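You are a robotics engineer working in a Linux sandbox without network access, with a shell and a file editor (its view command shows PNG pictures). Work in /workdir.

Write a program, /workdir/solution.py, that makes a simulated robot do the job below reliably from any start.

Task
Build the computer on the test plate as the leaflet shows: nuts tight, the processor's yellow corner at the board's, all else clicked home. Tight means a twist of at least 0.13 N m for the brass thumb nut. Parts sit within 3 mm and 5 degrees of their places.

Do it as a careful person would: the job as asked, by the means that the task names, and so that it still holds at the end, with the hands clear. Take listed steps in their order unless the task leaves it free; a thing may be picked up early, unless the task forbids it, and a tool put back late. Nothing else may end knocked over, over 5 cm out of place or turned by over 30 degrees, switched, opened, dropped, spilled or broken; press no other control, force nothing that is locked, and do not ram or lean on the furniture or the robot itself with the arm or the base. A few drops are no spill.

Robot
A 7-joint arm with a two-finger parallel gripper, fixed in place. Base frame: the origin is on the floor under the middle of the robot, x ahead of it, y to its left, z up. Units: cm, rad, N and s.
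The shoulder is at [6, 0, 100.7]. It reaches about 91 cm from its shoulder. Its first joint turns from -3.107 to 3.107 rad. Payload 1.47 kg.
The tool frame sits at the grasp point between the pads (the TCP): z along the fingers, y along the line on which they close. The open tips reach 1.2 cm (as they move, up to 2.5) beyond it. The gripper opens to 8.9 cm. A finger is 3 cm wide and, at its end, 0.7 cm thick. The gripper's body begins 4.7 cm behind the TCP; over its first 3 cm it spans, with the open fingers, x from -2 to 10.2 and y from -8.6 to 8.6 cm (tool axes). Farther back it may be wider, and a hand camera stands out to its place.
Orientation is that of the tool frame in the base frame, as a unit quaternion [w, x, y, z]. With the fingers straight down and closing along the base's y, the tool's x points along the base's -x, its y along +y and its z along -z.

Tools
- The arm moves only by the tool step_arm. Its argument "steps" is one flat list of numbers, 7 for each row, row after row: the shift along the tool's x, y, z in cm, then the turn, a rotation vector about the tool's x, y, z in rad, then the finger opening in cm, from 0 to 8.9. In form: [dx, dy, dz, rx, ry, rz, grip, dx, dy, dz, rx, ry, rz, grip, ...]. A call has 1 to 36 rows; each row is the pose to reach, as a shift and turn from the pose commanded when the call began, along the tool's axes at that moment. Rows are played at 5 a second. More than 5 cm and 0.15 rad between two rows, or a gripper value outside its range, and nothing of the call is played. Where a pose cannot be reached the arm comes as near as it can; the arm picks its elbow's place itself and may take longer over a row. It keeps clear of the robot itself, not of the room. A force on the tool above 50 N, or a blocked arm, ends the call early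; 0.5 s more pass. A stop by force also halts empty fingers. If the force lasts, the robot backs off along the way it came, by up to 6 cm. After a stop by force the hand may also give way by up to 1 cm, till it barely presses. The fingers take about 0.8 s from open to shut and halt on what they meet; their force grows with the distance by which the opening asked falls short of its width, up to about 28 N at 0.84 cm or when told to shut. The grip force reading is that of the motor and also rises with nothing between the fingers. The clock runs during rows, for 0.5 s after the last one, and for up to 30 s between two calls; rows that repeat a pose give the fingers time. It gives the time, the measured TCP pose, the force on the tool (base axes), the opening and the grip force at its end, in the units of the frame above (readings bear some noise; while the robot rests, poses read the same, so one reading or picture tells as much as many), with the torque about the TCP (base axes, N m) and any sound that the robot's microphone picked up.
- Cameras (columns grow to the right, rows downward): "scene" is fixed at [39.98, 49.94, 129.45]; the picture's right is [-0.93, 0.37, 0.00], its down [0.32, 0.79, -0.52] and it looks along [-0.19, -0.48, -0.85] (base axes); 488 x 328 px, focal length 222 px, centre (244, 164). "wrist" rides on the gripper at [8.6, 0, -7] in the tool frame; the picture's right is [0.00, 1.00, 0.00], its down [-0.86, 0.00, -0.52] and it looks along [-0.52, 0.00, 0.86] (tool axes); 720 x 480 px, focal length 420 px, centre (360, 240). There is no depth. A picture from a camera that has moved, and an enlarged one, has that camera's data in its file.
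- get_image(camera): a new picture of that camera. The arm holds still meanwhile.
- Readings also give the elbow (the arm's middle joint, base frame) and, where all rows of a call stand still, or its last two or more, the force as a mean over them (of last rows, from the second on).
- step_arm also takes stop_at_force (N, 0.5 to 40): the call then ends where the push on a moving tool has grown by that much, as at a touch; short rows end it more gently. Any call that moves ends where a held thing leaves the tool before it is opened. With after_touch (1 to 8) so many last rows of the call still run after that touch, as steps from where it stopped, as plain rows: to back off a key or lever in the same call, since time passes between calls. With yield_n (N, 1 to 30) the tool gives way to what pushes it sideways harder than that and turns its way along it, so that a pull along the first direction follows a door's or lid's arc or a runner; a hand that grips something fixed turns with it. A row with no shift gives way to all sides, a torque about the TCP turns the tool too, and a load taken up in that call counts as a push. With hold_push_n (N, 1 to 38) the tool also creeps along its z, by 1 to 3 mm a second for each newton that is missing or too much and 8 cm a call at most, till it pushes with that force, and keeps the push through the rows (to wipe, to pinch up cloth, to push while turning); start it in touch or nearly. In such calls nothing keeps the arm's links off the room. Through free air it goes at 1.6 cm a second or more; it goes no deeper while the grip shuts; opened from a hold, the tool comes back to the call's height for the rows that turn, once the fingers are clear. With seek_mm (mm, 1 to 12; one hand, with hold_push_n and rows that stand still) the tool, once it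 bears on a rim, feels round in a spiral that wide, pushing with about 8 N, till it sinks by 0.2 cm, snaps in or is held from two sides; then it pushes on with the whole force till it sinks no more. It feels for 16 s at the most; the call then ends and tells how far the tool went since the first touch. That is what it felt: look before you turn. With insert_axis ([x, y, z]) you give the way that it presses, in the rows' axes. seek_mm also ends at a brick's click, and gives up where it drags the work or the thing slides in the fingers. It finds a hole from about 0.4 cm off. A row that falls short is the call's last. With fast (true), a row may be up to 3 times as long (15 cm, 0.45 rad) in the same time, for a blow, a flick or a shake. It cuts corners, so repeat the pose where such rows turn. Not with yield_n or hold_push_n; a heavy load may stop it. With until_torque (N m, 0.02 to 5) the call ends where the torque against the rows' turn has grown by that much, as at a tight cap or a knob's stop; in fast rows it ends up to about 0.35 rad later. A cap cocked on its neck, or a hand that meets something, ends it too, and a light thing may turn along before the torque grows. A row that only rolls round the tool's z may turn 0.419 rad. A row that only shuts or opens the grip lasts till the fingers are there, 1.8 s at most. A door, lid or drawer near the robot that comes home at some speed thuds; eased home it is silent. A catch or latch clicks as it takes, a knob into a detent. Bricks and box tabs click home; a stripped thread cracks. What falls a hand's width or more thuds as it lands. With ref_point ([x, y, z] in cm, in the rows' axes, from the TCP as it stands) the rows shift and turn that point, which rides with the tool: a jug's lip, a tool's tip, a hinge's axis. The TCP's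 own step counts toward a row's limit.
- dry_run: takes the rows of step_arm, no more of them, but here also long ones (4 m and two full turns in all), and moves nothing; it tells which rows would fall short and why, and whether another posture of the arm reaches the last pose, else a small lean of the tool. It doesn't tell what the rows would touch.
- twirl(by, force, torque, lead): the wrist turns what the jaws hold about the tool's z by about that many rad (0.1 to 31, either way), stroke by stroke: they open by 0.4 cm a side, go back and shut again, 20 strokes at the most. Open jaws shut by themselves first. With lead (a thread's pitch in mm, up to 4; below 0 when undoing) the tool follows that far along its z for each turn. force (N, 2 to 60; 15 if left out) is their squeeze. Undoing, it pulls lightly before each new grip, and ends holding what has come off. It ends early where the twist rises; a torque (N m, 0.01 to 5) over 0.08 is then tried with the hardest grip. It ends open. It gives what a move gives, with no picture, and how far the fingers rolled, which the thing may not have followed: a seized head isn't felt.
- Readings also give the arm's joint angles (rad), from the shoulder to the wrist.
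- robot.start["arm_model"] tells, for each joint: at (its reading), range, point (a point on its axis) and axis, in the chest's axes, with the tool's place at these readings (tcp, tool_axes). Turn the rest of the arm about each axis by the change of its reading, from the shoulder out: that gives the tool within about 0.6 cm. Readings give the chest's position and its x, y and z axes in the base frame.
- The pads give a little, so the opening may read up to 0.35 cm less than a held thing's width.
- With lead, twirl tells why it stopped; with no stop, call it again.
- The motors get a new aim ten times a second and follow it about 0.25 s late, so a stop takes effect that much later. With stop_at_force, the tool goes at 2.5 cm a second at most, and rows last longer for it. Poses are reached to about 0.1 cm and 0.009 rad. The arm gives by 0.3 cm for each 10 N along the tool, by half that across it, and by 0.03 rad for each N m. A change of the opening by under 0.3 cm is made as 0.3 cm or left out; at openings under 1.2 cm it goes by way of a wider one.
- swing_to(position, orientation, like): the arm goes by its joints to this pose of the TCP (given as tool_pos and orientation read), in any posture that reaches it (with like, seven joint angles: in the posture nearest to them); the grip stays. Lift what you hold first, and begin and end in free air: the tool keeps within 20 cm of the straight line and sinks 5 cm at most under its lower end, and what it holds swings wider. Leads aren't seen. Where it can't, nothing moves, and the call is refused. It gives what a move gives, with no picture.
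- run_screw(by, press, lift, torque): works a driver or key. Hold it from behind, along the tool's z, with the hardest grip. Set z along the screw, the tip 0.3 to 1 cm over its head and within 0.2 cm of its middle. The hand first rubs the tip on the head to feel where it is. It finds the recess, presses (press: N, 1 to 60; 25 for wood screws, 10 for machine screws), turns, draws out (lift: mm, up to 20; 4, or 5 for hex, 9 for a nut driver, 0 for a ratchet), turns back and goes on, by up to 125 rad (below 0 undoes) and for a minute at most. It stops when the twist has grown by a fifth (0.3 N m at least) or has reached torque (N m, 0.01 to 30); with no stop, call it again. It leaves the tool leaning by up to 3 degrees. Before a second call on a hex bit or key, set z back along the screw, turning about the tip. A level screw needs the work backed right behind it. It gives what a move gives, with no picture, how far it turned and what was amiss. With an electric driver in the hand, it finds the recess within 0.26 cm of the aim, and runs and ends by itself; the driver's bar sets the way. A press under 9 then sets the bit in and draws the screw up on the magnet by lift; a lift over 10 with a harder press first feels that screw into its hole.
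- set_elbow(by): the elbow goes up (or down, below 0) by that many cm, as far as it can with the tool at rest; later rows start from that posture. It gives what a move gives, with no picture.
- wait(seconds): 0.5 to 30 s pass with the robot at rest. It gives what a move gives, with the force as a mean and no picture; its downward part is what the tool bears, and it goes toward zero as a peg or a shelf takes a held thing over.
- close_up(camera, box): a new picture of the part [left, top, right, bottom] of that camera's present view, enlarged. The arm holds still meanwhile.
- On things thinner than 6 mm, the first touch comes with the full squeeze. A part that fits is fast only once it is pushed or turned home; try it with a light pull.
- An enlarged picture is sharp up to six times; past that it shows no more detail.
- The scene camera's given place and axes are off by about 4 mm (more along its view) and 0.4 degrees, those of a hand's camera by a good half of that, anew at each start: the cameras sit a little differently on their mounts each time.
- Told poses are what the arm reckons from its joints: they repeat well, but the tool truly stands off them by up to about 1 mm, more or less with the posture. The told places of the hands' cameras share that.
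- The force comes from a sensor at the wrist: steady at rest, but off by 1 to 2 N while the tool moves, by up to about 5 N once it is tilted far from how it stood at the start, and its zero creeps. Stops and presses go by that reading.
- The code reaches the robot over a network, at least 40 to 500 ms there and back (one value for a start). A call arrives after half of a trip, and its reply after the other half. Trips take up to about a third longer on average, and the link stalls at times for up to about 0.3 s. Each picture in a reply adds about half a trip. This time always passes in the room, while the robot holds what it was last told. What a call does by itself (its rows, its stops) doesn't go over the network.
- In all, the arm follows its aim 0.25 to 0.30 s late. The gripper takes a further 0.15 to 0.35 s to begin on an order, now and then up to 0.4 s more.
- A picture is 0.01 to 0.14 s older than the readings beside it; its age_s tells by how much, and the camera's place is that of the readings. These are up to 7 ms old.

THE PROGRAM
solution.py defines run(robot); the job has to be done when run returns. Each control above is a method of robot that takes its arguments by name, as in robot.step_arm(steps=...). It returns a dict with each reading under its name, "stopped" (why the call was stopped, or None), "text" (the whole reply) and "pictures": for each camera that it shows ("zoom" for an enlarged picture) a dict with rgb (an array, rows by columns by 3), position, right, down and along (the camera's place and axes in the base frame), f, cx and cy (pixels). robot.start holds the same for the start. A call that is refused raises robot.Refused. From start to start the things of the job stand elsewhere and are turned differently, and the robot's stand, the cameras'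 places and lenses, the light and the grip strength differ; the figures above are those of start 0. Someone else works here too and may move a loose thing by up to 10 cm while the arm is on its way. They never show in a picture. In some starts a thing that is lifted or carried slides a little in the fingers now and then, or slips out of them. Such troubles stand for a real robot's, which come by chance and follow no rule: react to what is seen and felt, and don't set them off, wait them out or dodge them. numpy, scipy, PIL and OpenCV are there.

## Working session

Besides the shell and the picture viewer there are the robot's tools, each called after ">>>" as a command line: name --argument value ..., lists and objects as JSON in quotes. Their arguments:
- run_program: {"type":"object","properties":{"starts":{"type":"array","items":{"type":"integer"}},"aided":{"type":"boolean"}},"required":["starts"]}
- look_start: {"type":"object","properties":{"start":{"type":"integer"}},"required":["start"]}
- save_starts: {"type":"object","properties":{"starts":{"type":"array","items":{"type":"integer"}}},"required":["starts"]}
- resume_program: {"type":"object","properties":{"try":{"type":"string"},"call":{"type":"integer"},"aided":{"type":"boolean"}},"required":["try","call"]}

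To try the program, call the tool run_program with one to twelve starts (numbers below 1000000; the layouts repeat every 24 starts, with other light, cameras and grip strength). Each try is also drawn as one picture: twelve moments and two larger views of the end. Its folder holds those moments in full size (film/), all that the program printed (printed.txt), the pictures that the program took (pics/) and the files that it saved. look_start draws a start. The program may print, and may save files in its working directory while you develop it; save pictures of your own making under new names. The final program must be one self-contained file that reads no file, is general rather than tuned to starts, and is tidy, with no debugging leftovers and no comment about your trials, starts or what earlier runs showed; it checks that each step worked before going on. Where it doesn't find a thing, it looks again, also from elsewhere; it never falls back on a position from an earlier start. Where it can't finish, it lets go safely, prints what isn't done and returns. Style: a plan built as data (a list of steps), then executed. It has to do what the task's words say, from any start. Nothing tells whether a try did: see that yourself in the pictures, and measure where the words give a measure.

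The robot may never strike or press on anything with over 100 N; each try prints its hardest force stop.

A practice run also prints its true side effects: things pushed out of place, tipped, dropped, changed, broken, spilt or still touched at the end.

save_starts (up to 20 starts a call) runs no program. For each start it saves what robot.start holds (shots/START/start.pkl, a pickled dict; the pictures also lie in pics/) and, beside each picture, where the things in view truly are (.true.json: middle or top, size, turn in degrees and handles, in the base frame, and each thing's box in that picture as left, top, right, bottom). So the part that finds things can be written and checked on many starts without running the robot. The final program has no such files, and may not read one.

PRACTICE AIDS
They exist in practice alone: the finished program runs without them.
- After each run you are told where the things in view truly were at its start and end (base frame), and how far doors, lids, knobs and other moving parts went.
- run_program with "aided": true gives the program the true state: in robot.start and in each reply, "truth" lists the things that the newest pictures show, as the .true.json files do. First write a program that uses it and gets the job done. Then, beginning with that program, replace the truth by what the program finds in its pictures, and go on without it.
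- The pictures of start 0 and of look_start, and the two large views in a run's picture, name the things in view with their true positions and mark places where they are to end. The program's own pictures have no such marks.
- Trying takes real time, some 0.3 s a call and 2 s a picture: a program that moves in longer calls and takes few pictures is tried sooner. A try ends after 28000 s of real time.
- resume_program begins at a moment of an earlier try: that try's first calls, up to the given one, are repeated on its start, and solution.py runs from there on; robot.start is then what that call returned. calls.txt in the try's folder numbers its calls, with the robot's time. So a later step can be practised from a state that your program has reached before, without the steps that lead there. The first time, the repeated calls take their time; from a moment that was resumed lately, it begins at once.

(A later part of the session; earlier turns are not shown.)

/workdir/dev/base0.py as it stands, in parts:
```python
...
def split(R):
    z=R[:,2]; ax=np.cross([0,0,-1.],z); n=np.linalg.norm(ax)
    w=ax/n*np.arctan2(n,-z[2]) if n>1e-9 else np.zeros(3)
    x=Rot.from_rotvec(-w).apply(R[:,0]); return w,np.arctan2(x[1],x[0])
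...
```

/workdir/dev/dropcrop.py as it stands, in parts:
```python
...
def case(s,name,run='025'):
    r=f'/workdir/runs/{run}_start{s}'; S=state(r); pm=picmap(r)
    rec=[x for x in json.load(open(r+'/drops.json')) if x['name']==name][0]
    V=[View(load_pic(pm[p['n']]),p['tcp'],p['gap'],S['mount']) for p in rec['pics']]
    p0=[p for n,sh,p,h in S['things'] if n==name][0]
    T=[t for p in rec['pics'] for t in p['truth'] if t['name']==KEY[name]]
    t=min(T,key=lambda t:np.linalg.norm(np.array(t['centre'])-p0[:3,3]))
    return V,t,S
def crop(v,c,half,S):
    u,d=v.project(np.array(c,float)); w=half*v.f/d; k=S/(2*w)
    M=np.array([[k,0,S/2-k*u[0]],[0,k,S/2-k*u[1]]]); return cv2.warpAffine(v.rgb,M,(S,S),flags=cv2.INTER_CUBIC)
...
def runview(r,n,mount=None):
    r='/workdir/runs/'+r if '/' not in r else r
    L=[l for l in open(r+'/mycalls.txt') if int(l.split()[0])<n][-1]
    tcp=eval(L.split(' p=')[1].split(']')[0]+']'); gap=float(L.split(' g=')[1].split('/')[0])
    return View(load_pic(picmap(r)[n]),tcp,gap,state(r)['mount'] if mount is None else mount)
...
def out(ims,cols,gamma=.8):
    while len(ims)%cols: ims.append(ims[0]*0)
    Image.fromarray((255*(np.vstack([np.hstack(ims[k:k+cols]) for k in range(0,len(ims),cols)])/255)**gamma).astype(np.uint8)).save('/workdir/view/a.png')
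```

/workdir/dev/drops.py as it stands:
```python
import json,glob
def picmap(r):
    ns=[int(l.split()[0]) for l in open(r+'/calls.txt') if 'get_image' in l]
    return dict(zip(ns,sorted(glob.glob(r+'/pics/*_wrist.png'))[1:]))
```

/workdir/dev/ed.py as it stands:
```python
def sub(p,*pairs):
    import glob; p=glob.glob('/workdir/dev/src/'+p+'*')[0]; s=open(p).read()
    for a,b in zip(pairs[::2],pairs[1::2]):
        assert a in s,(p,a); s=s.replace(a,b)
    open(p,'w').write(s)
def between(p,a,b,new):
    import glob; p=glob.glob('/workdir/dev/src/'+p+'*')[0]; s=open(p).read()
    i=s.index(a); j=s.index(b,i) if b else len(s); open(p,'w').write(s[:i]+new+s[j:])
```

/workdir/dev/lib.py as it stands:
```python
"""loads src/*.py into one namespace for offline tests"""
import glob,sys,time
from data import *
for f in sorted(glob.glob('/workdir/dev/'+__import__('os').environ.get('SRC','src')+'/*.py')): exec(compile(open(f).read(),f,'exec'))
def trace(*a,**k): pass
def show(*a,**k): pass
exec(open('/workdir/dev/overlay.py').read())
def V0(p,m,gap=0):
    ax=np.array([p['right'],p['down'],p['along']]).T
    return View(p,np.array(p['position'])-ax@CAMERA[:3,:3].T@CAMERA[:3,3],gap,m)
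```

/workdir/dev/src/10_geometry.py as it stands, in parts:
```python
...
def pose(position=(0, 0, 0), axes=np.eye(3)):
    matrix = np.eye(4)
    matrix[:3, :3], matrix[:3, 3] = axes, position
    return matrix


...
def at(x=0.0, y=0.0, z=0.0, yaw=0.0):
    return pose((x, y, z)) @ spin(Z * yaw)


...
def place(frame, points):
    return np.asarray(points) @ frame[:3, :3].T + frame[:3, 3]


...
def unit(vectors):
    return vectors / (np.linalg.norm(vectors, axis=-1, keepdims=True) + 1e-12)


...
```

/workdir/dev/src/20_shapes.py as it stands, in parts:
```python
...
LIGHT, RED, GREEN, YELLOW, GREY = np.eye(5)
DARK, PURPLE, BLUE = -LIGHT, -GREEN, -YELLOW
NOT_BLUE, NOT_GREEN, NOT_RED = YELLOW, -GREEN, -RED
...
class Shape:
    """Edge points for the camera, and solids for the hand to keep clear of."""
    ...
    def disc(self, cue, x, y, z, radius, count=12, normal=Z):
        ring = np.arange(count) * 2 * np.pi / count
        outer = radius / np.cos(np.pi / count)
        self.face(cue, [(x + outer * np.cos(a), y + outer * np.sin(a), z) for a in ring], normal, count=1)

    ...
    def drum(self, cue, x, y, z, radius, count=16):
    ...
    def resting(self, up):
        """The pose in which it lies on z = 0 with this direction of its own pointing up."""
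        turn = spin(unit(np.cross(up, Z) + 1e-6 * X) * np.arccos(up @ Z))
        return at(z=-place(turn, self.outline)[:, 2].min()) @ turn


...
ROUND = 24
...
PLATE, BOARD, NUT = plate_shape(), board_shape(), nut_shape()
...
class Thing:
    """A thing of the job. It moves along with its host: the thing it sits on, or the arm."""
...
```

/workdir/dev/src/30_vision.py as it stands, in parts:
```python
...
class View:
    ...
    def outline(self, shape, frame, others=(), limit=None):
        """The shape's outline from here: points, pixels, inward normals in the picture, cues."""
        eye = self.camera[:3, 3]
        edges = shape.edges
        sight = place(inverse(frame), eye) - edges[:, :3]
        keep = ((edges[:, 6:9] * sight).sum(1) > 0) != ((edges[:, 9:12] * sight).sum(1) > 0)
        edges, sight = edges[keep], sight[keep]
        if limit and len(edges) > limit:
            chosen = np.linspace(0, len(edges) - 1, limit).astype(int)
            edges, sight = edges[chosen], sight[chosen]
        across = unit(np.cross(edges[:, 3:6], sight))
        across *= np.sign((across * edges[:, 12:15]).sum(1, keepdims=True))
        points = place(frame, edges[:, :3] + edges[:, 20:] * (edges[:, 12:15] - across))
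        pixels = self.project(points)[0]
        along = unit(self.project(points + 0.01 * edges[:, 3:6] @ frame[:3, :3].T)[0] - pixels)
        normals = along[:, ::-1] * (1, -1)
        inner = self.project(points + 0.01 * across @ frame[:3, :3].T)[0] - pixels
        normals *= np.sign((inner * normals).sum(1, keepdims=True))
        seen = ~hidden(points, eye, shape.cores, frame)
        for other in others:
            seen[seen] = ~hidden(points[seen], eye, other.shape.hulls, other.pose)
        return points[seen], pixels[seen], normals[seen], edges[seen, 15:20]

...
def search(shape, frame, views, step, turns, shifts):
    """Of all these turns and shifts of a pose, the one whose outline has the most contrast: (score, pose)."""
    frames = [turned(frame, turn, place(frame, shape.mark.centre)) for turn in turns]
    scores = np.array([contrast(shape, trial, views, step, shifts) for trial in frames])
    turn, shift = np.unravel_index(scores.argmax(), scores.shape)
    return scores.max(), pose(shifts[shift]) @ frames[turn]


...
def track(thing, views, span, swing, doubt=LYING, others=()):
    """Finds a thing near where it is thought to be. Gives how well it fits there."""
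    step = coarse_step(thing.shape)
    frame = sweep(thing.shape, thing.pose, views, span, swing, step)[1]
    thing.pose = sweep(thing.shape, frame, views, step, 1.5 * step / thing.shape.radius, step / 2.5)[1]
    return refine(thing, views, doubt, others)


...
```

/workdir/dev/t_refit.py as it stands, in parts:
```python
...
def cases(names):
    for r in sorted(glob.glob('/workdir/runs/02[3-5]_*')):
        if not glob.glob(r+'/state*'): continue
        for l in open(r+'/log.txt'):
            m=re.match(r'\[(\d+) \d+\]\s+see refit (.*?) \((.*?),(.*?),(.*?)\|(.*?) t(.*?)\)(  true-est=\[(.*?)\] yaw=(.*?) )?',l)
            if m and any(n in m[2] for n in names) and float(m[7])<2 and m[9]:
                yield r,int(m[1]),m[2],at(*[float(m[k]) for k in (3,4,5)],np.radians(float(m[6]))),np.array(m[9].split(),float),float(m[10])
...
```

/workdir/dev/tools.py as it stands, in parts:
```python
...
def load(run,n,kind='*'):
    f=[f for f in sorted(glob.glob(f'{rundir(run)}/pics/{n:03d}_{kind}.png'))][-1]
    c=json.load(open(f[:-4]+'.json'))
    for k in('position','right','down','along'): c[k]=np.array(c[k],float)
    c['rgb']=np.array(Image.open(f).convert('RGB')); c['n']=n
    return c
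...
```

View /workdir/view/a.png

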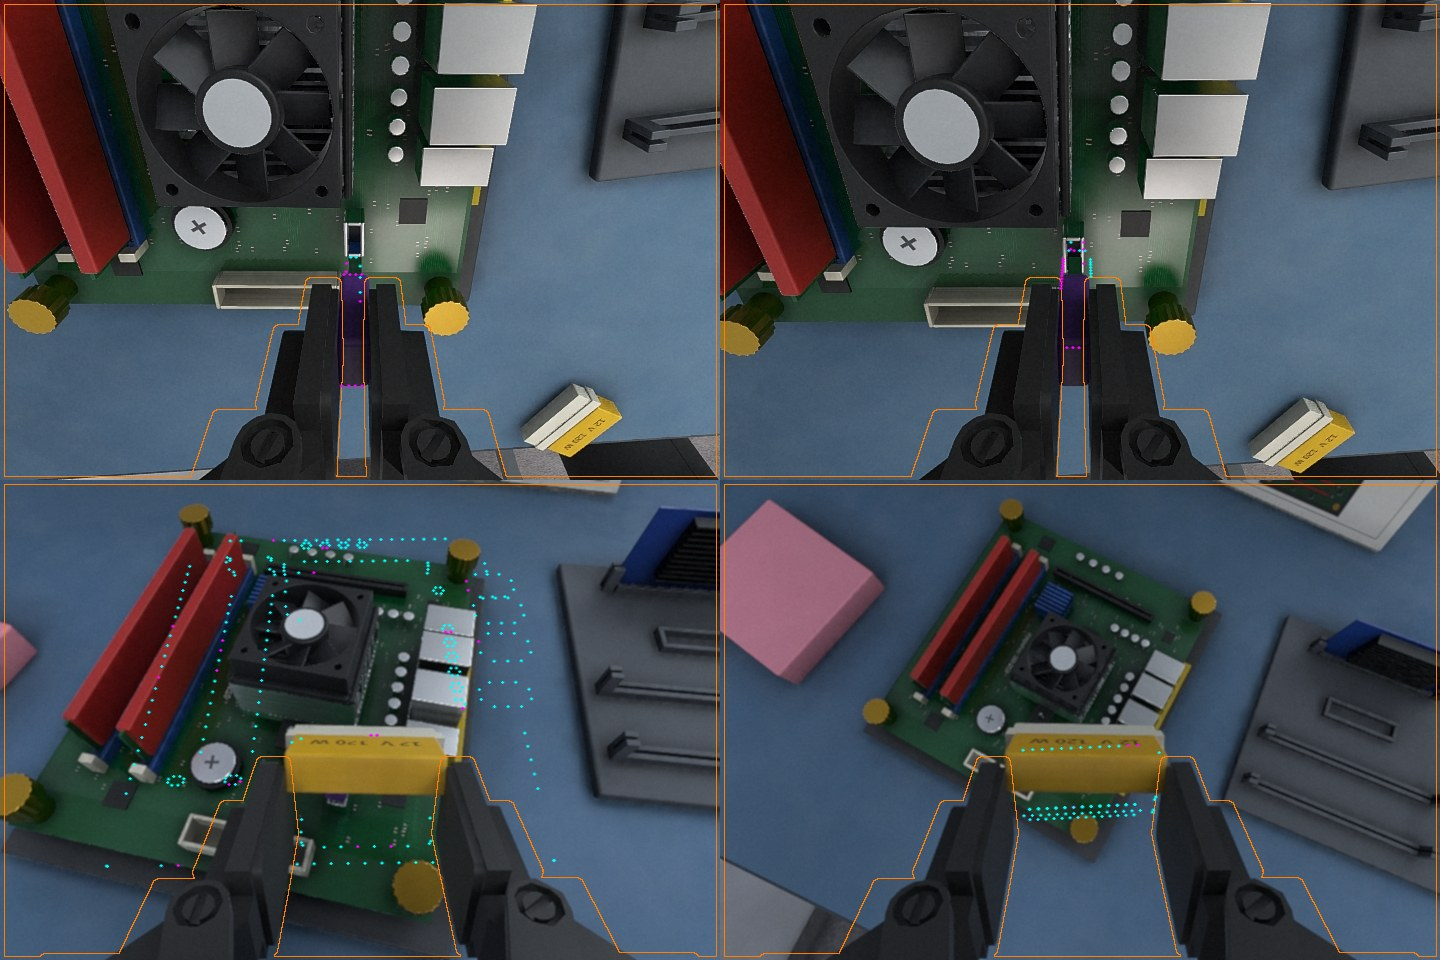

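```bash
cd /workdir/dev; cat > t_sing.py <<'EOF'
import glob,re,numpy as np,pickle
from scipy.spatial.transform import Rotation as R
np.set_printoptions(precision=2,suppress=True,linewidth=200)
rows=[]
for f in sorted(glob.glob('/workdir/runs/02[3-9]*/mycalls.txt')):
    for l in open(f):
        m=re.search(r'F=(\[.*?\]) T=(\[.*?\]) g=.*? q=\[(.*?)\]',l)
        q=np.array(m[3].split(),float)
        if abs(q[5])<0.2: rows.append((f.split('/')[3],l.split()[0],l.split()[2],q,np.array(eval(m[1])),np.array(eval(m[2])),'block' in l or 'short' in l))
print(len(rows))
for r in rows:
    if r[6] or abs(r[3][5])<0.1: print(r[0][:3]+r[0][9:],r[1],r[2][:5],r[3][1:6],'|F| %.1f |T| %.2f'%(np.linalg.norm(r[4]),np.linalg.norm(r[5])),'BAD' if r[6] else '')
S=pickle.load(open(glob.glob('/workdir/shots/1/start.pkl')[0],'rb')); M=S['arm_model']; print(M)
EOF
python3 t_sing.py | cut -c1-1500 | head -70
```

```text
526
0232 135 swing [ 0.36 -0.01  2.21 -0.01  0.02] |F| 1.5 |T| 0.13 
0232 136 step_ [ 0.36 -0.01  2.21 -0.    0.02] |F| 1.4 |T| 0.17 
0237 45 swing [ 0.21 -0.01  2.46 -0.05 -0.08] |F| 0.3 |T| 0.03 
0237 46 step_ [ 0.21  0.    2.46 -0.05 -0.08] |F| 0.4 |T| 0.04 
0241 44 swing [ 0.28  0.01  2.35 -0.02 -0.04] |F| 0.5 |T| 0.06 
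0241 45 step_ [ 0.28  0.01  2.35 -0.02 -0.04] |F| 0.2 |T| 0.03 
0241 329 swing [-0.11 -0.01  2.64  0.02  0.06] |F| 0.2 |T| 0.05 
0241 330 step_ [-0.11 -0.01  2.64  0.02  0.06] |F| 0.5 |T| 0.05 
0241 335 swing [ 0.06 -0.12  2.44  0.03  0.09] |F| 0.4 |T| 0.06 
0241 336 step_ [ 0.06 -0.12  2.44  0.03  0.09] |F| 0.4 |T| 0.08 
0241 398 step_ [ 0.13 -0.03  2.54  0.33 -0.08] |F| 0.4 |T| 0.07 
0241 399 step_ [ 0.13 -0.03  2.54  0.33 -0.08] |F| 0.4 |T| 0.07 
0241 427 swing [0.06 0.   2.44 0.   0.09] |F| 0.4 |T| 0.05 
0241 428 step_ [ 0.06 -0.    2.44  0.    0.09] |F| 0.2 |T| 0.04 
0241 430 swing [-0.11  0.01  2.64 -0.02  0.06] |F| 0.2 |T| 0.06 
0241 431 step_ [-0.11  0.01  2.64 -0.03  0.06] |F| 0.3 |T| 0.08 
0241 452 swing [ 0.21  0.01  2.44  0.02 -0.05] |F| 0.5 |T| 0.07 
0241 453 step_ [ 0.21  0.    2.44  0.02 -0.05] |F| 0.3 |T| 0.06 
02417 161 swing [ 0.43  0.02  2.1  -0.02  0.07] |F| 0.9 |T| 0.11 
02417 162 step_ [ 0.42  0.02  2.1  -0.02  0.07] |F| 0.3 |T| 0.04 
02417 545 swing [-0.1   0.03  2.74  0.02 -0.04] |F| 0.9 |T| 0.02 
02417 546 step_ [-0.1   0.03  2.74  0.02 -0.04] |F| 0.9 |T| 0.05 
02417 613 step_ [ 0.2  -0.06  2.38  0.12  0.01] |F| 0.6 |T| 0.08 
02417 614 step_ [ 0.2  -0.06  2.37  0.12  0.01] |F| 0.6 |T| 0.10 
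02418 48 swing [ 0.29  0.01  2.34  0.   -0.04] |F| 2.5 |T| 0.36 
02418 49 step_ [ 0.29  0.01  2.34  0.   -0.04] |F| 2.5 |T| 0.42 
0242 105 swing [ 0.36  0.    2.21 -0.05  0.02] |F| 1.4 |T| 0.18 
0242 106 step_ [ 0.36  0.01  2.21 -0.05  0.02] |F| 1.6 |T| 0.17 
0242 438 step_ [-0.07 -0.04  2.76 -0.07 -0.09] |F| 1.1 |T| 0.19 
0242 471 swing [ 0.15 -0.01  2.54  0.04 -0.09] |F| 1.7 |T| 0.27 
0242 472 step_ [ 0.15 -0.02  2.54  0.04 -0.09] |F| 1.5 |T| 0.22 
0242 629 swing [ 0.21 -0.01  2.34  0.02  0.04] |F| 1.7 |T| 0.25 
0242 630 step_ [ 0.21 -0.01  2.34  0.02  0.04] |F| 1.8 |T| 0.25 
0242 667 step_ [ 0.12 -0.07  2.5   0.16 -0.03] |F| 1.4 |T| 0.19 
0242 668 step_ [ 0.12 -0.07  2.5   0.17 -0.03] |F| 1.8 |T| 0.29 
02423 78 step_ [ 0.13  0.16  2.49 -0.14  0.08] |F| 3.0 |T| 0.23 
02423 137 swing [ 0.41 -0.01  2.13 -0.04  0.05] |F| 0.5 |T| 0.08 
02423 138 step_ [ 0.41  0.    2.13 -0.04  0.05] |F| 0.4 |T| 0.07 
02423 198 swing [ 0.38 -0.02  2.18  0.    0.04] |F| 0.5 |T| 0.08 
02423 199 step_ [ 0.38 -0.02  2.17  0.    0.04] |F| 0.6 |T| 0.09 
02423 267 step_ [ 0.07 -0.07  2.7   0.59  0.04] |F| 0.2 |T| 0.03 
02423 268 step_ [ 0.07 -0.07  2.7   0.59  0.03] |F| 0.2 |T| 0.02 
02423 269 step_ [ 0.15  0.1   2.66  0.84 -0.02] |F| 0.3 |T| 0.03 
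02423 270 step_ [ 0.15  0.1   2.66  0.84 -0.02] |F| 0.3 |T| 0.03 
02423 271 step_ [ 0.09 -0.03  2.69  0.66  0.02] |F| 0.7 |T| 0.03 
02423 557 swing [ 0.38  0.01  2.13 -0.01  0.09] |F| 0.8 |T| 0.07 
02423 558 step_ [ 0.38  0.    2.13 -0.01  0.09] |F| 0.9 |T| 0.08 
02423 646 swing [ 0.03 -0.05  2.58 -0.02 -0.02] |F| 1.2 |T| 0.12 
02423 647 step_ [ 0.03 -0.05  2.58 -0.03 -0.02] |F| 0.9 |T| 0.10 
02423 684 step_ [-0.06  0.14  2.72  0.2  -0.08] |F| 0.8 |T| 0.03 
02423 685 step_ [-0.06  0.14  2.72  0.2  -0.08] |F| 0.8 |T| 0.04 
02423 688 step_ [-0.16  0.16  2.7   0.16  0.04] |F| 1.1 |T| 0.07 
02423 697 step_ [-0.06  0.62  2.69  0.51 -0.05] |F| 0.8 |T| 0.03 
02423 698 step_ [-0.06  0.62  2.69  0.52 -0.05] |F| 0.9 |T| 0.04 
02423 740 swing [-0.35 -0.02  2.94 -0.04 -0.08] |F| 0.8 |T| 0.01 
0243 97 swing [ 0.21  0.01  2.44 -0.02 -0.07] |F| 0.4 |T| 0.03 
0243 98 step_ [ 0.21  0.02  2.44 -0.02 -0.06] |F| 0.3 |T| 0.02 
0243 109 step_ [ 0.21  0.    2.44 -0.05 -0.06] |F| 0.5 |T| 0.05 
0243 110 step_ [ 0.21  0.    2.44 -0.05 -0.06] |F| 0.5 |T| 0.04 
0243 312 step_ [-0.01  0.13  2.73 -0.5  -0.02] |F| 0.6 |T| 0.11 
0243 313 step_ [-0.    0.13  2.73 -0.5  -0.02] |F| 0.5 |T| 0.08 
0243 315 step_ [ 0.17 -0.22  2.59 -0.99 -0.09] |F| 0.5 |T| 0.11 
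0243 316 step_ [ 0.17 -0.22  2.59 -0.99 -0.09] |F| 0.5 |T| 0.10 
0243 339 swing [-0.08  0.04  2.61 -0.    0.07] |F| 0.5 |T| 0.09 
0243 340 step_ [-0.08  0.04  2.61  0.    0.06] |F| 0.5 |T| 0.10 
0243 370 step_ [-0.15 -0.21  2.68  0.29  0.07] |F| 0.2 |T| 0.05 
0243 371 step_ [-0.16 -0.21  2.68  0.28  0.07] |F| 0.2 |T| 0.03 
0243 373 step_ [-0.15  0.    2.69  0.01  0.06] |F| 0.4 |T| 0.08 
0247 45 swing [ 0.21 -0.    2.46 -0.01 -0.09] |F| 0.4 |T| 0.02 Exception ignored on flushing sys.stdout:
BrokenPipeError: [Errno 32] Broken pipe
```

```bash
cd /workdir/dev; grep -E "^(101[6-9]|1020|1021|1022|119[1-5]|128[5-9]) " ../runs/029_start1/mycalls.txt | cut -c1-215; python3 t_sing.py > /tmp/o1; grep -c . /tmp/o1; grep BAD /tmp/o1 | cut -c1-200; awk '{if ($(NF-2)>3.5 || $NF>0.45) print}' /tmp/o1 | grep -v BAD| cut -c1-120 | head; tail -n 1 /tmp/o1 | cut -c1-1600
```

```text
1016 1928.3 step_arm n=4 {} p=[67.85, 32.06, 99.78] F=[0.0, 0.4, -0.4] T=[-0.05, 0.04, -0.01] g=4.59/27.8 q=[ 0.48  0.79 -0.01  0.84  0.    1.4   0.65] ['stops so far: 2']
1017 1931.8 swing_to n=0 {} p=[56.2, 26.37, 96.02] F=[0.8, -0.3, -0.3] T=[0.01, 0.11, 0.06] g=4.59/27.3 q=[ 0.44  0.03  0.04  2.4  -0.01 -0.04  0.01] ['stops so far: 2']
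1018 1932.8 step_arm n=1 {} p=[55.96, 26.73, 95.95] F=[-0.54, 0.82, -0.62] T=[-0.3, -0.42, -0.44] g=4.59/27.5 q=[ 0.47  0.03  0.    2.4  -0.13 -0.04  0.11] ['stops so far: 2']
1020 1934.5 step_arm n=3 {} p=[56.11, 27.66, 98.48] F=[23.6, -13.8, 4.3] T=[0.6, 2.0, 1.31] g=4.5/27.3 q=[ 0.53 -0.   -0.08  2.37 -0.39  0.    0.38] ['stops so far: 3', 'stopped in row 3: the arm was blocked; the co
1022 1936.4 step_arm n=2 {} p=[57.91, 20.2, 93.91] F=[0.21, 0.42, -0.43] T=[0.86, 0.15, 0.73] g=4.5/27.4 q=[ 0.27  0.05  0.11  2.44 -0.   -0.08 -0.01] ['stops so far: 3']
1191 2250.5 swing_to n=0 {} p=[56.5, 25.89, 95.97] F=[0.8, -2.1, -0.3] T=[0.15, 0.1, 0.15] g=5.21/27.6 q=[ 0.39  0.03  0.08  2.4  -0.03 -0.04  0.03] ['stops so far: 5']
1192 2251.4 step_arm n=1 {} p=[56.18, 26.7, 95.85] F=[0.66, -0.31, -0.68] T=[-0.08, -0.09, -0.12] g=5.21/27.6 q=[ 0.38  0.04  0.12  2.4   0.05 -0.04 -0.04] ['stops so far: 5']
1194 2253.6 step_arm n=3 {} p=[56.8, 26.27, 99.2] F=[22.8, -24.6, 4.6] T=[1.42, 1.87, 1.88] g=5.08/27.7 q=[ 0.44 -0.02 -0.01  2.36 -0.41  0.02  0.39] ['stops so far: 6', 'stopped in row 3: the arm was blocked; the c
1285 2419.2 swing_to n=0 {} p=[56.21, 26.41, 95.98] F=[-1.3, 2.1, -0.8] T=[-0.14, -0.06, -0.12] g=4.59/27.4 q=[ 0.41  0.03  0.07  2.4  -0.02 -0.04  0.01] ['stops so far: 9']
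1286 2420.1 step_arm n=1 {} p=[56.67, 25.58, 96.08] F=[0.01, 0.15, -1.11] T=[0.35, 0.11, 0.32] g=4.59/27.7 q=[ 0.4   0.03  0.06  2.4  -0.03 -0.04  0.02] ['stops so far: 9']
1288 2422.5 step_arm n=3 {} p=[59.38, 21.87, 96.55] F=[4.5, 11.5, -0.2] T=[-0.58, 0.32, -0.3] g=4.5/27.3 q=[ 0.18  0.05  0.26  2.36  0.33 -0.02 -0.33] ['stops so far: 10', 'stopped in row 3: the arm was blocked; the
282
0291 852 step_ [ 0.05  0.18  2.39  0.1  -0.04] |F| 27.2 |T| 3.47 BAD
0291 853 step_ [0.04 0.25 2.32 0.42 0.04] |F| 34.0 |T| 3.00 BAD
0291 1020 step_ [-0.   -0.08  2.37 -0.39  0.  ] |F| 27.7 |T| 2.46 BAD
0291 1023 step_ [ 0.05  0.19  2.46  0.1  -0.1 ] |F| 27.9 |T| 2.36 BAD
0291 1024 step_ [ 0.01  0.    2.45 -0.17 -0.08] |F| 8.2 |T| 2.22 BAD
0291 1194 step_ [-0.02 -0.01  2.36 -0.41  0.02] |F| 33.9 |T| 3.01 BAD
0291 1196 step_ [ 0.06  0.15  2.45 -0.14 -0.1 ] |F| 0.6 |T| 0.64 BAD
0291 1197 step_ [ 0.02  0.13  2.46 -0.24 -0.1 ] |F| 36.6 |T| 3.21 BAD
0291 1198 step_ [-0.03  0.08  2.45 -0.28 -0.07] |F| 13.5 |T| 3.12 BAD
0291 1288 step_ [ 0.05  0.26  2.36  0.33 -0.02] |F| 12.4 |T| 0.73 BAD
0291 1291 step_ [-0.03  0.07  2.45 -0.28 -0.05] |F| 12.9 |T| 1.26 BAD
{'at': [1.00269, -0.03578, 0.01274, 1.93836, 0.0014, 1.23814, -2.12773], 'range': [[-3.05433, 3.05433], [-2.02458, 2.05949], [-3.05433, 3.05433], [-0.05236, 3.15905], [-3.05433, 3.05433], [-1.65806, 3.10669], [-3.05433, 3.05433]], 'point': [[6.0, 0.0, 0.0], [6.0, 0.0, 0.0], [5.43, -0.89, 29.28], [8.2, 3.57, 29.47], [26.61, 33.23, 25.64], [26.61, 33.23, 25.64], [30.61, 39.7, 15.95]], 'axis': [[0.0, 0.0, 1.0], [-0.8429, 0.538, 0.0], [-0.0193, -0.0302, 0.9994], [-0.8497, 0.5272, -0.0005], [0.4986, 0.8033, -0.3256], [-0.8495, 0.5276, 0.0008], [-0.0002, 0.0012, -1.0]], 'slides': [False, False, False, False, False, False, False], 'tcp': [30.61,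 39.72, 0.97], 'tool_axes': [[-1.0, -0.0012, 0.0002], [-0.0012, 1.0, 0.0012], [-0.0002, 0.0012, -1.0]]}awk: cmd. line:1: (FILENAME=/tmp/o1 FNR=1) fatal: attempt to access field -1
```

```bash
cd /workdir/dev; cat > t_n.py <<'EOF'
from dropcrop import *
ims=[]
for r,c,a,b in (('029_start0',(48.2,33.35,75),106,129),('029_start18',(46.9,47.1,74.9),105,128)):
    P=[n for n in picmap('/workdir/runs/'+r) if a<n<=b]; print(P)
    ims+=[crop(runview(r,n),c,2.6,240) for n in P[:6]]
out(ims,6)
EOF
python3 t_n.py
```

```text
[111, 115, 119, 122, 125, 128, 129]
[110, 113, 116, 119, 123, 128]
```

View /workdir/view/a.png

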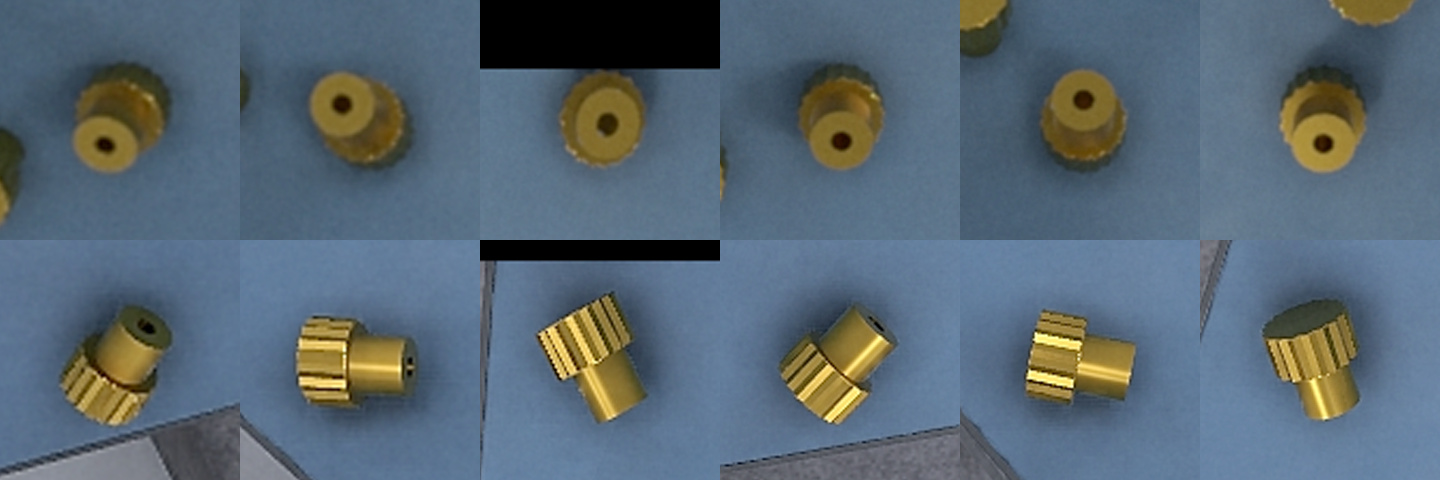

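```bash
cd /workdir/dev; cat > t_n.py <<'EOF'
from dropcrop import *
from t_refit import cases
def mk(cue,count,hole,stem):
    shape=Shape(0.3,NUT.mark,NUT.holds,symmetry=ROUND,rests=NUT.rests)
    shape.drum(NOT_BLUE,0,0,(0,1.18),0.63); shape.drum(NOT_BLUE,0,0,(1.18,2.08),0.91)
    shape.disc(cue,0,0,2.08,0.9,count=count)
    if hole: shape.disc(DARK,0,0,0,0.19,count=hole,normal=-Z)
    return shape
C=[]
for r,c,P,up,yaw in (('029_start0',(48.2,33.35,75),(122,125,128),-Z,0),('029_start18',(46.9,47.1,74.9),(119,123,128),X,None)):
    C.append(([runview(r,n) for n in P],np.array(c),up))
for s,n in ((11,'first nut'),(9,'second nut'),(4,'third nut'),(12,'first nut')):
    V,t,S=case(s,n); C.append((V,np.array(t['centre']),X if t['tilt']>45 else Z))
U=[(runview(r,n),T) for r,n,nm,T,d,yaw in list(cases(['nut']))[::4]]
for name,sh in dict(old=NUT,ry=mk(RED+YELLOW/2,40,24,0),ry24=mk(RED+YELLOW/2,24,24,0),ryl=mk(RED+YELLOW+LIGHT/2,24,24,0),y=mk(YELLOW+RED,32,24,0)).items():
    o=name.ljust(5)
    for V,c,up in C:
        q=[]
        for u in (Z,X,-Z):
            rest=sh.resting(u); m=place(rest,(0,0,1.04)); t=Thing('',sh,pose(np.r_[c[:2]-m[:2],74.02])@rest)
            q.append(track(t,V,1,np.pi))
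        o+=' | '+' '.join(('*' if (u==up).all() else '')+'%.2f'%x for x,u in zip(q,(Z,X,-Z)))
    Q=[];E=[]
    for v,T in U:
        t=Thing('',sh,at(.2,.1)@T); Q.append(track(t,[v],.6,.1)); E.append(np.linalg.norm((t.pose-T)[:2,3]))
    print(o,'| up',np.percentile(Q,[10,50]).round(2),np.percentile(E,[50,90]).round(3))
EOF
python3 t_n.py
```

```text
old   | 0.43 0.33 *0.58 | 0.25 *0.57 0.38 | 0.52 *0.68 0.57 | 0.46 *0.71 0.52 | 0.53 *0.70 0.60 | *0.95 0.20 0.47 | up [0.86 0.93] [0.004 0.009]
ry    | 0.43 0.35 *0.73 | 0.32 *0.71 0.31 | 0.57 *0.58 0.35 | 0.56 *0.59 0.42 | 0.57 *0.54 0.47 | *0.97 0.24 0.32 | up [0.82 0.91] [0.004 0.009]
ry24  | 0.46 0.34 *0.73 | 0.33 *0.74 0.31 | 0.53 *0.61 0.35 | 0.54 *0.59 0.42 | 0.58 *0.54 0.47 | *0.96 0.24 0.32 | up [0.84 0.89] [0.004 0.01 ]
ryl   | 0.46 0.35 *0.73 | 0.32 *0.74 0.31 | 0.54 *0.61 0.35 | 0.55 *0.59 0.42 | 0.53 *0.54 0.47 | *0.96 0.24 0.32 | up [0.86 0.91] [0.004 0.01 ]
y     | 0.46 0.37 *0.73 | 0.33 *0.74 0.31 | 0.56 *0.59 0.35 | 0.58 *0.59 0.42 | 0.59 *0.54 0.47 | *0.97 0.24 0.32 | up [0.83 0.91] [0.004 0.009]
```

```bash
cd /workdir/dev; python3 - <<'EOF'
from ed import *
sub('30','''        keep = ((edges[:, 6:9] * sight).sum(1) > 0) != ((edges[:, 9:12] * sight).sum(1) > 0)
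''','''        first, second = ((edges[:, k:k + 3] * unit(sight)).sum(1) for k in (6, 9))
        keep = np.where(edges[:, 9:12].any(axis=1), (first > 0) != (second > 0), first > 0.35)
''')
EOF
sed -i 's/y=mk(YELLOW+RED,32,24,0)/h16=mk(RED+YELLOW+LIGHT\/2,24,16,0),h0=mk(RED+YELLOW+LIGHT\/2,24,0,0)/' t_n.py; python3 t_n.py
```

```text
old   | 0.43 0.37 *0.58 | 0.25 *0.67 0.38 | 0.52 *0.81 0.57 | 0.46 *0.71 0.52 | 0.53 *0.70 0.60 | *0.95 0.36 0.47 | up [0.86 0.93] [0.004 0.009]
ry    | 0.43 0.42 *0.73 | 0.32 *0.73 0.31 | 0.57 *0.81 0.35 | 0.56 *0.71 0.42 | 0.57 *0.70 0.47 | *0.97 0.36 0.32 | up [0.82 0.91] [0.004 0.009]
ry24  | 0.46 0.41 *0.73 | 0.33 *0.77 0.31 | 0.53 *0.81 0.35 | 0.54 *0.71 0.42 | 0.58 *0.70 0.47 | *0.96 0.36 0.32 | up [0.84 0.89] [0.004 0.01 ]
ryl   | 0.46 0.41 *0.73 | 0.32 *0.77 0.31 | 0.54 *0.81 0.35 | 0.55 *0.71 0.42 | 0.53 *0.70 0.47 | *0.96 0.36 0.32 | up [0.86 0.91] [0.004 0.01 ]
h16   | 0.46 0.41 *0.69 | 0.32 *0.77 0.29 | 0.54 *0.81 0.36 | 0.55 *0.71 0.41 | 0.53 *0.70 0.45 | *0.96 0.36 0.35 | up [0.86 0.91] [0.004 0.01 ]
h0    | 0.46 0.41 *0.58 | 0.32 *0.77 0.38 | 0.54 *0.81 0.57 | 0.55 *0.71 0.52 | 0.53 *0.70 0.60 | *0.96 0.36 0.47 | up [0.86 0.91] [0.004 0.01 ]
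```

```bash
cd /workdir/runs; python3 - <<'EOF'
import glob,re,numpy as np
for f in sorted(glob.glob('02[3-9]*/log.txt')):
    for l in open(f):
        m=re.search(r'held (.*?) ([\d.]+) \[(.*?)\] \[(.*?)\] ([\d.]+)',l)
        if m:
            d=np.array(m[3].split(),float); r=np.array(m[4].split(),float)
            if (np.linalg.norm(d)>.25 or np.linalg.norm(r)>25) and not('029' in f and m[1]=='dongle'): print(f[:11],l.split()[0],m[1][:12],m[2],d,r.round(0))
EOF
```

```text
025_start9/ [80 motherboard 0.947 [ 0.   -0.02  0.03] [ 16. 100.   7.]
025_start9/ [82 motherboard 0.956 [ 0.01 -0.02  0.04] [ 18. 102.   6.]
026_start10 [214 first memory 0.308 [ 0.09 -0.    0.36] [ -0. -12.   1.]
026_start10 [241 first memory 0.909 [-0.08  0.   -0.65] [ 0. 21.  1.]
026_start12 [187 graphics car 0.732 [-0.1   0.01  0.87] [-1. 38.  3.]
026_start12 [196 graphics car 0.652 [-0.07  0.   -0.45] [ 0. 13. -3.]
026_start3/ [127 motherboard 0.879 [-0.08  0.01  0.28] [  -3. -118.    3.]
026_start3/ [129 motherboard 0.908 [-0.09  0.01  0.28] [  -2. -121.    5.]
026_start3/ [167 graphics car 0.897 [-0.03  0.02  0.49] [-1.  5.  2.]
026_start3/ [287 first memory 0.862 [-0.06  0.02  0.3 ] [-0. -8.  3.]
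026_start3/ [379 second memor 1.000 [0.07 0.02 0.44] [-1. -7.  3.]
029_start1/ [607 coin cell 1.000 [ 0.04 -0.   -0.14] [ -0. -25.   0.]
029_start1/ [609 coin cell 1.000 [ 0.05  0.   -0.16] [  0. -26.  -0.]
029_start3/ [78 motherboard 0.903 [-0.09 -0.    0.17] [ 33. -11.  15.]
029_start3/ [80 motherboard 0.932 [-0.1  -0.    0.18] [ 33. -11.  14.]
029_start3/ [673 first memory 0.964 [-0.04  0.02  0.33] [ 0. 10.  1.]
029_start3/ [675 first memory 0.964 [-0.04  0.02  0.33] [ 0. 10.  2.]
```

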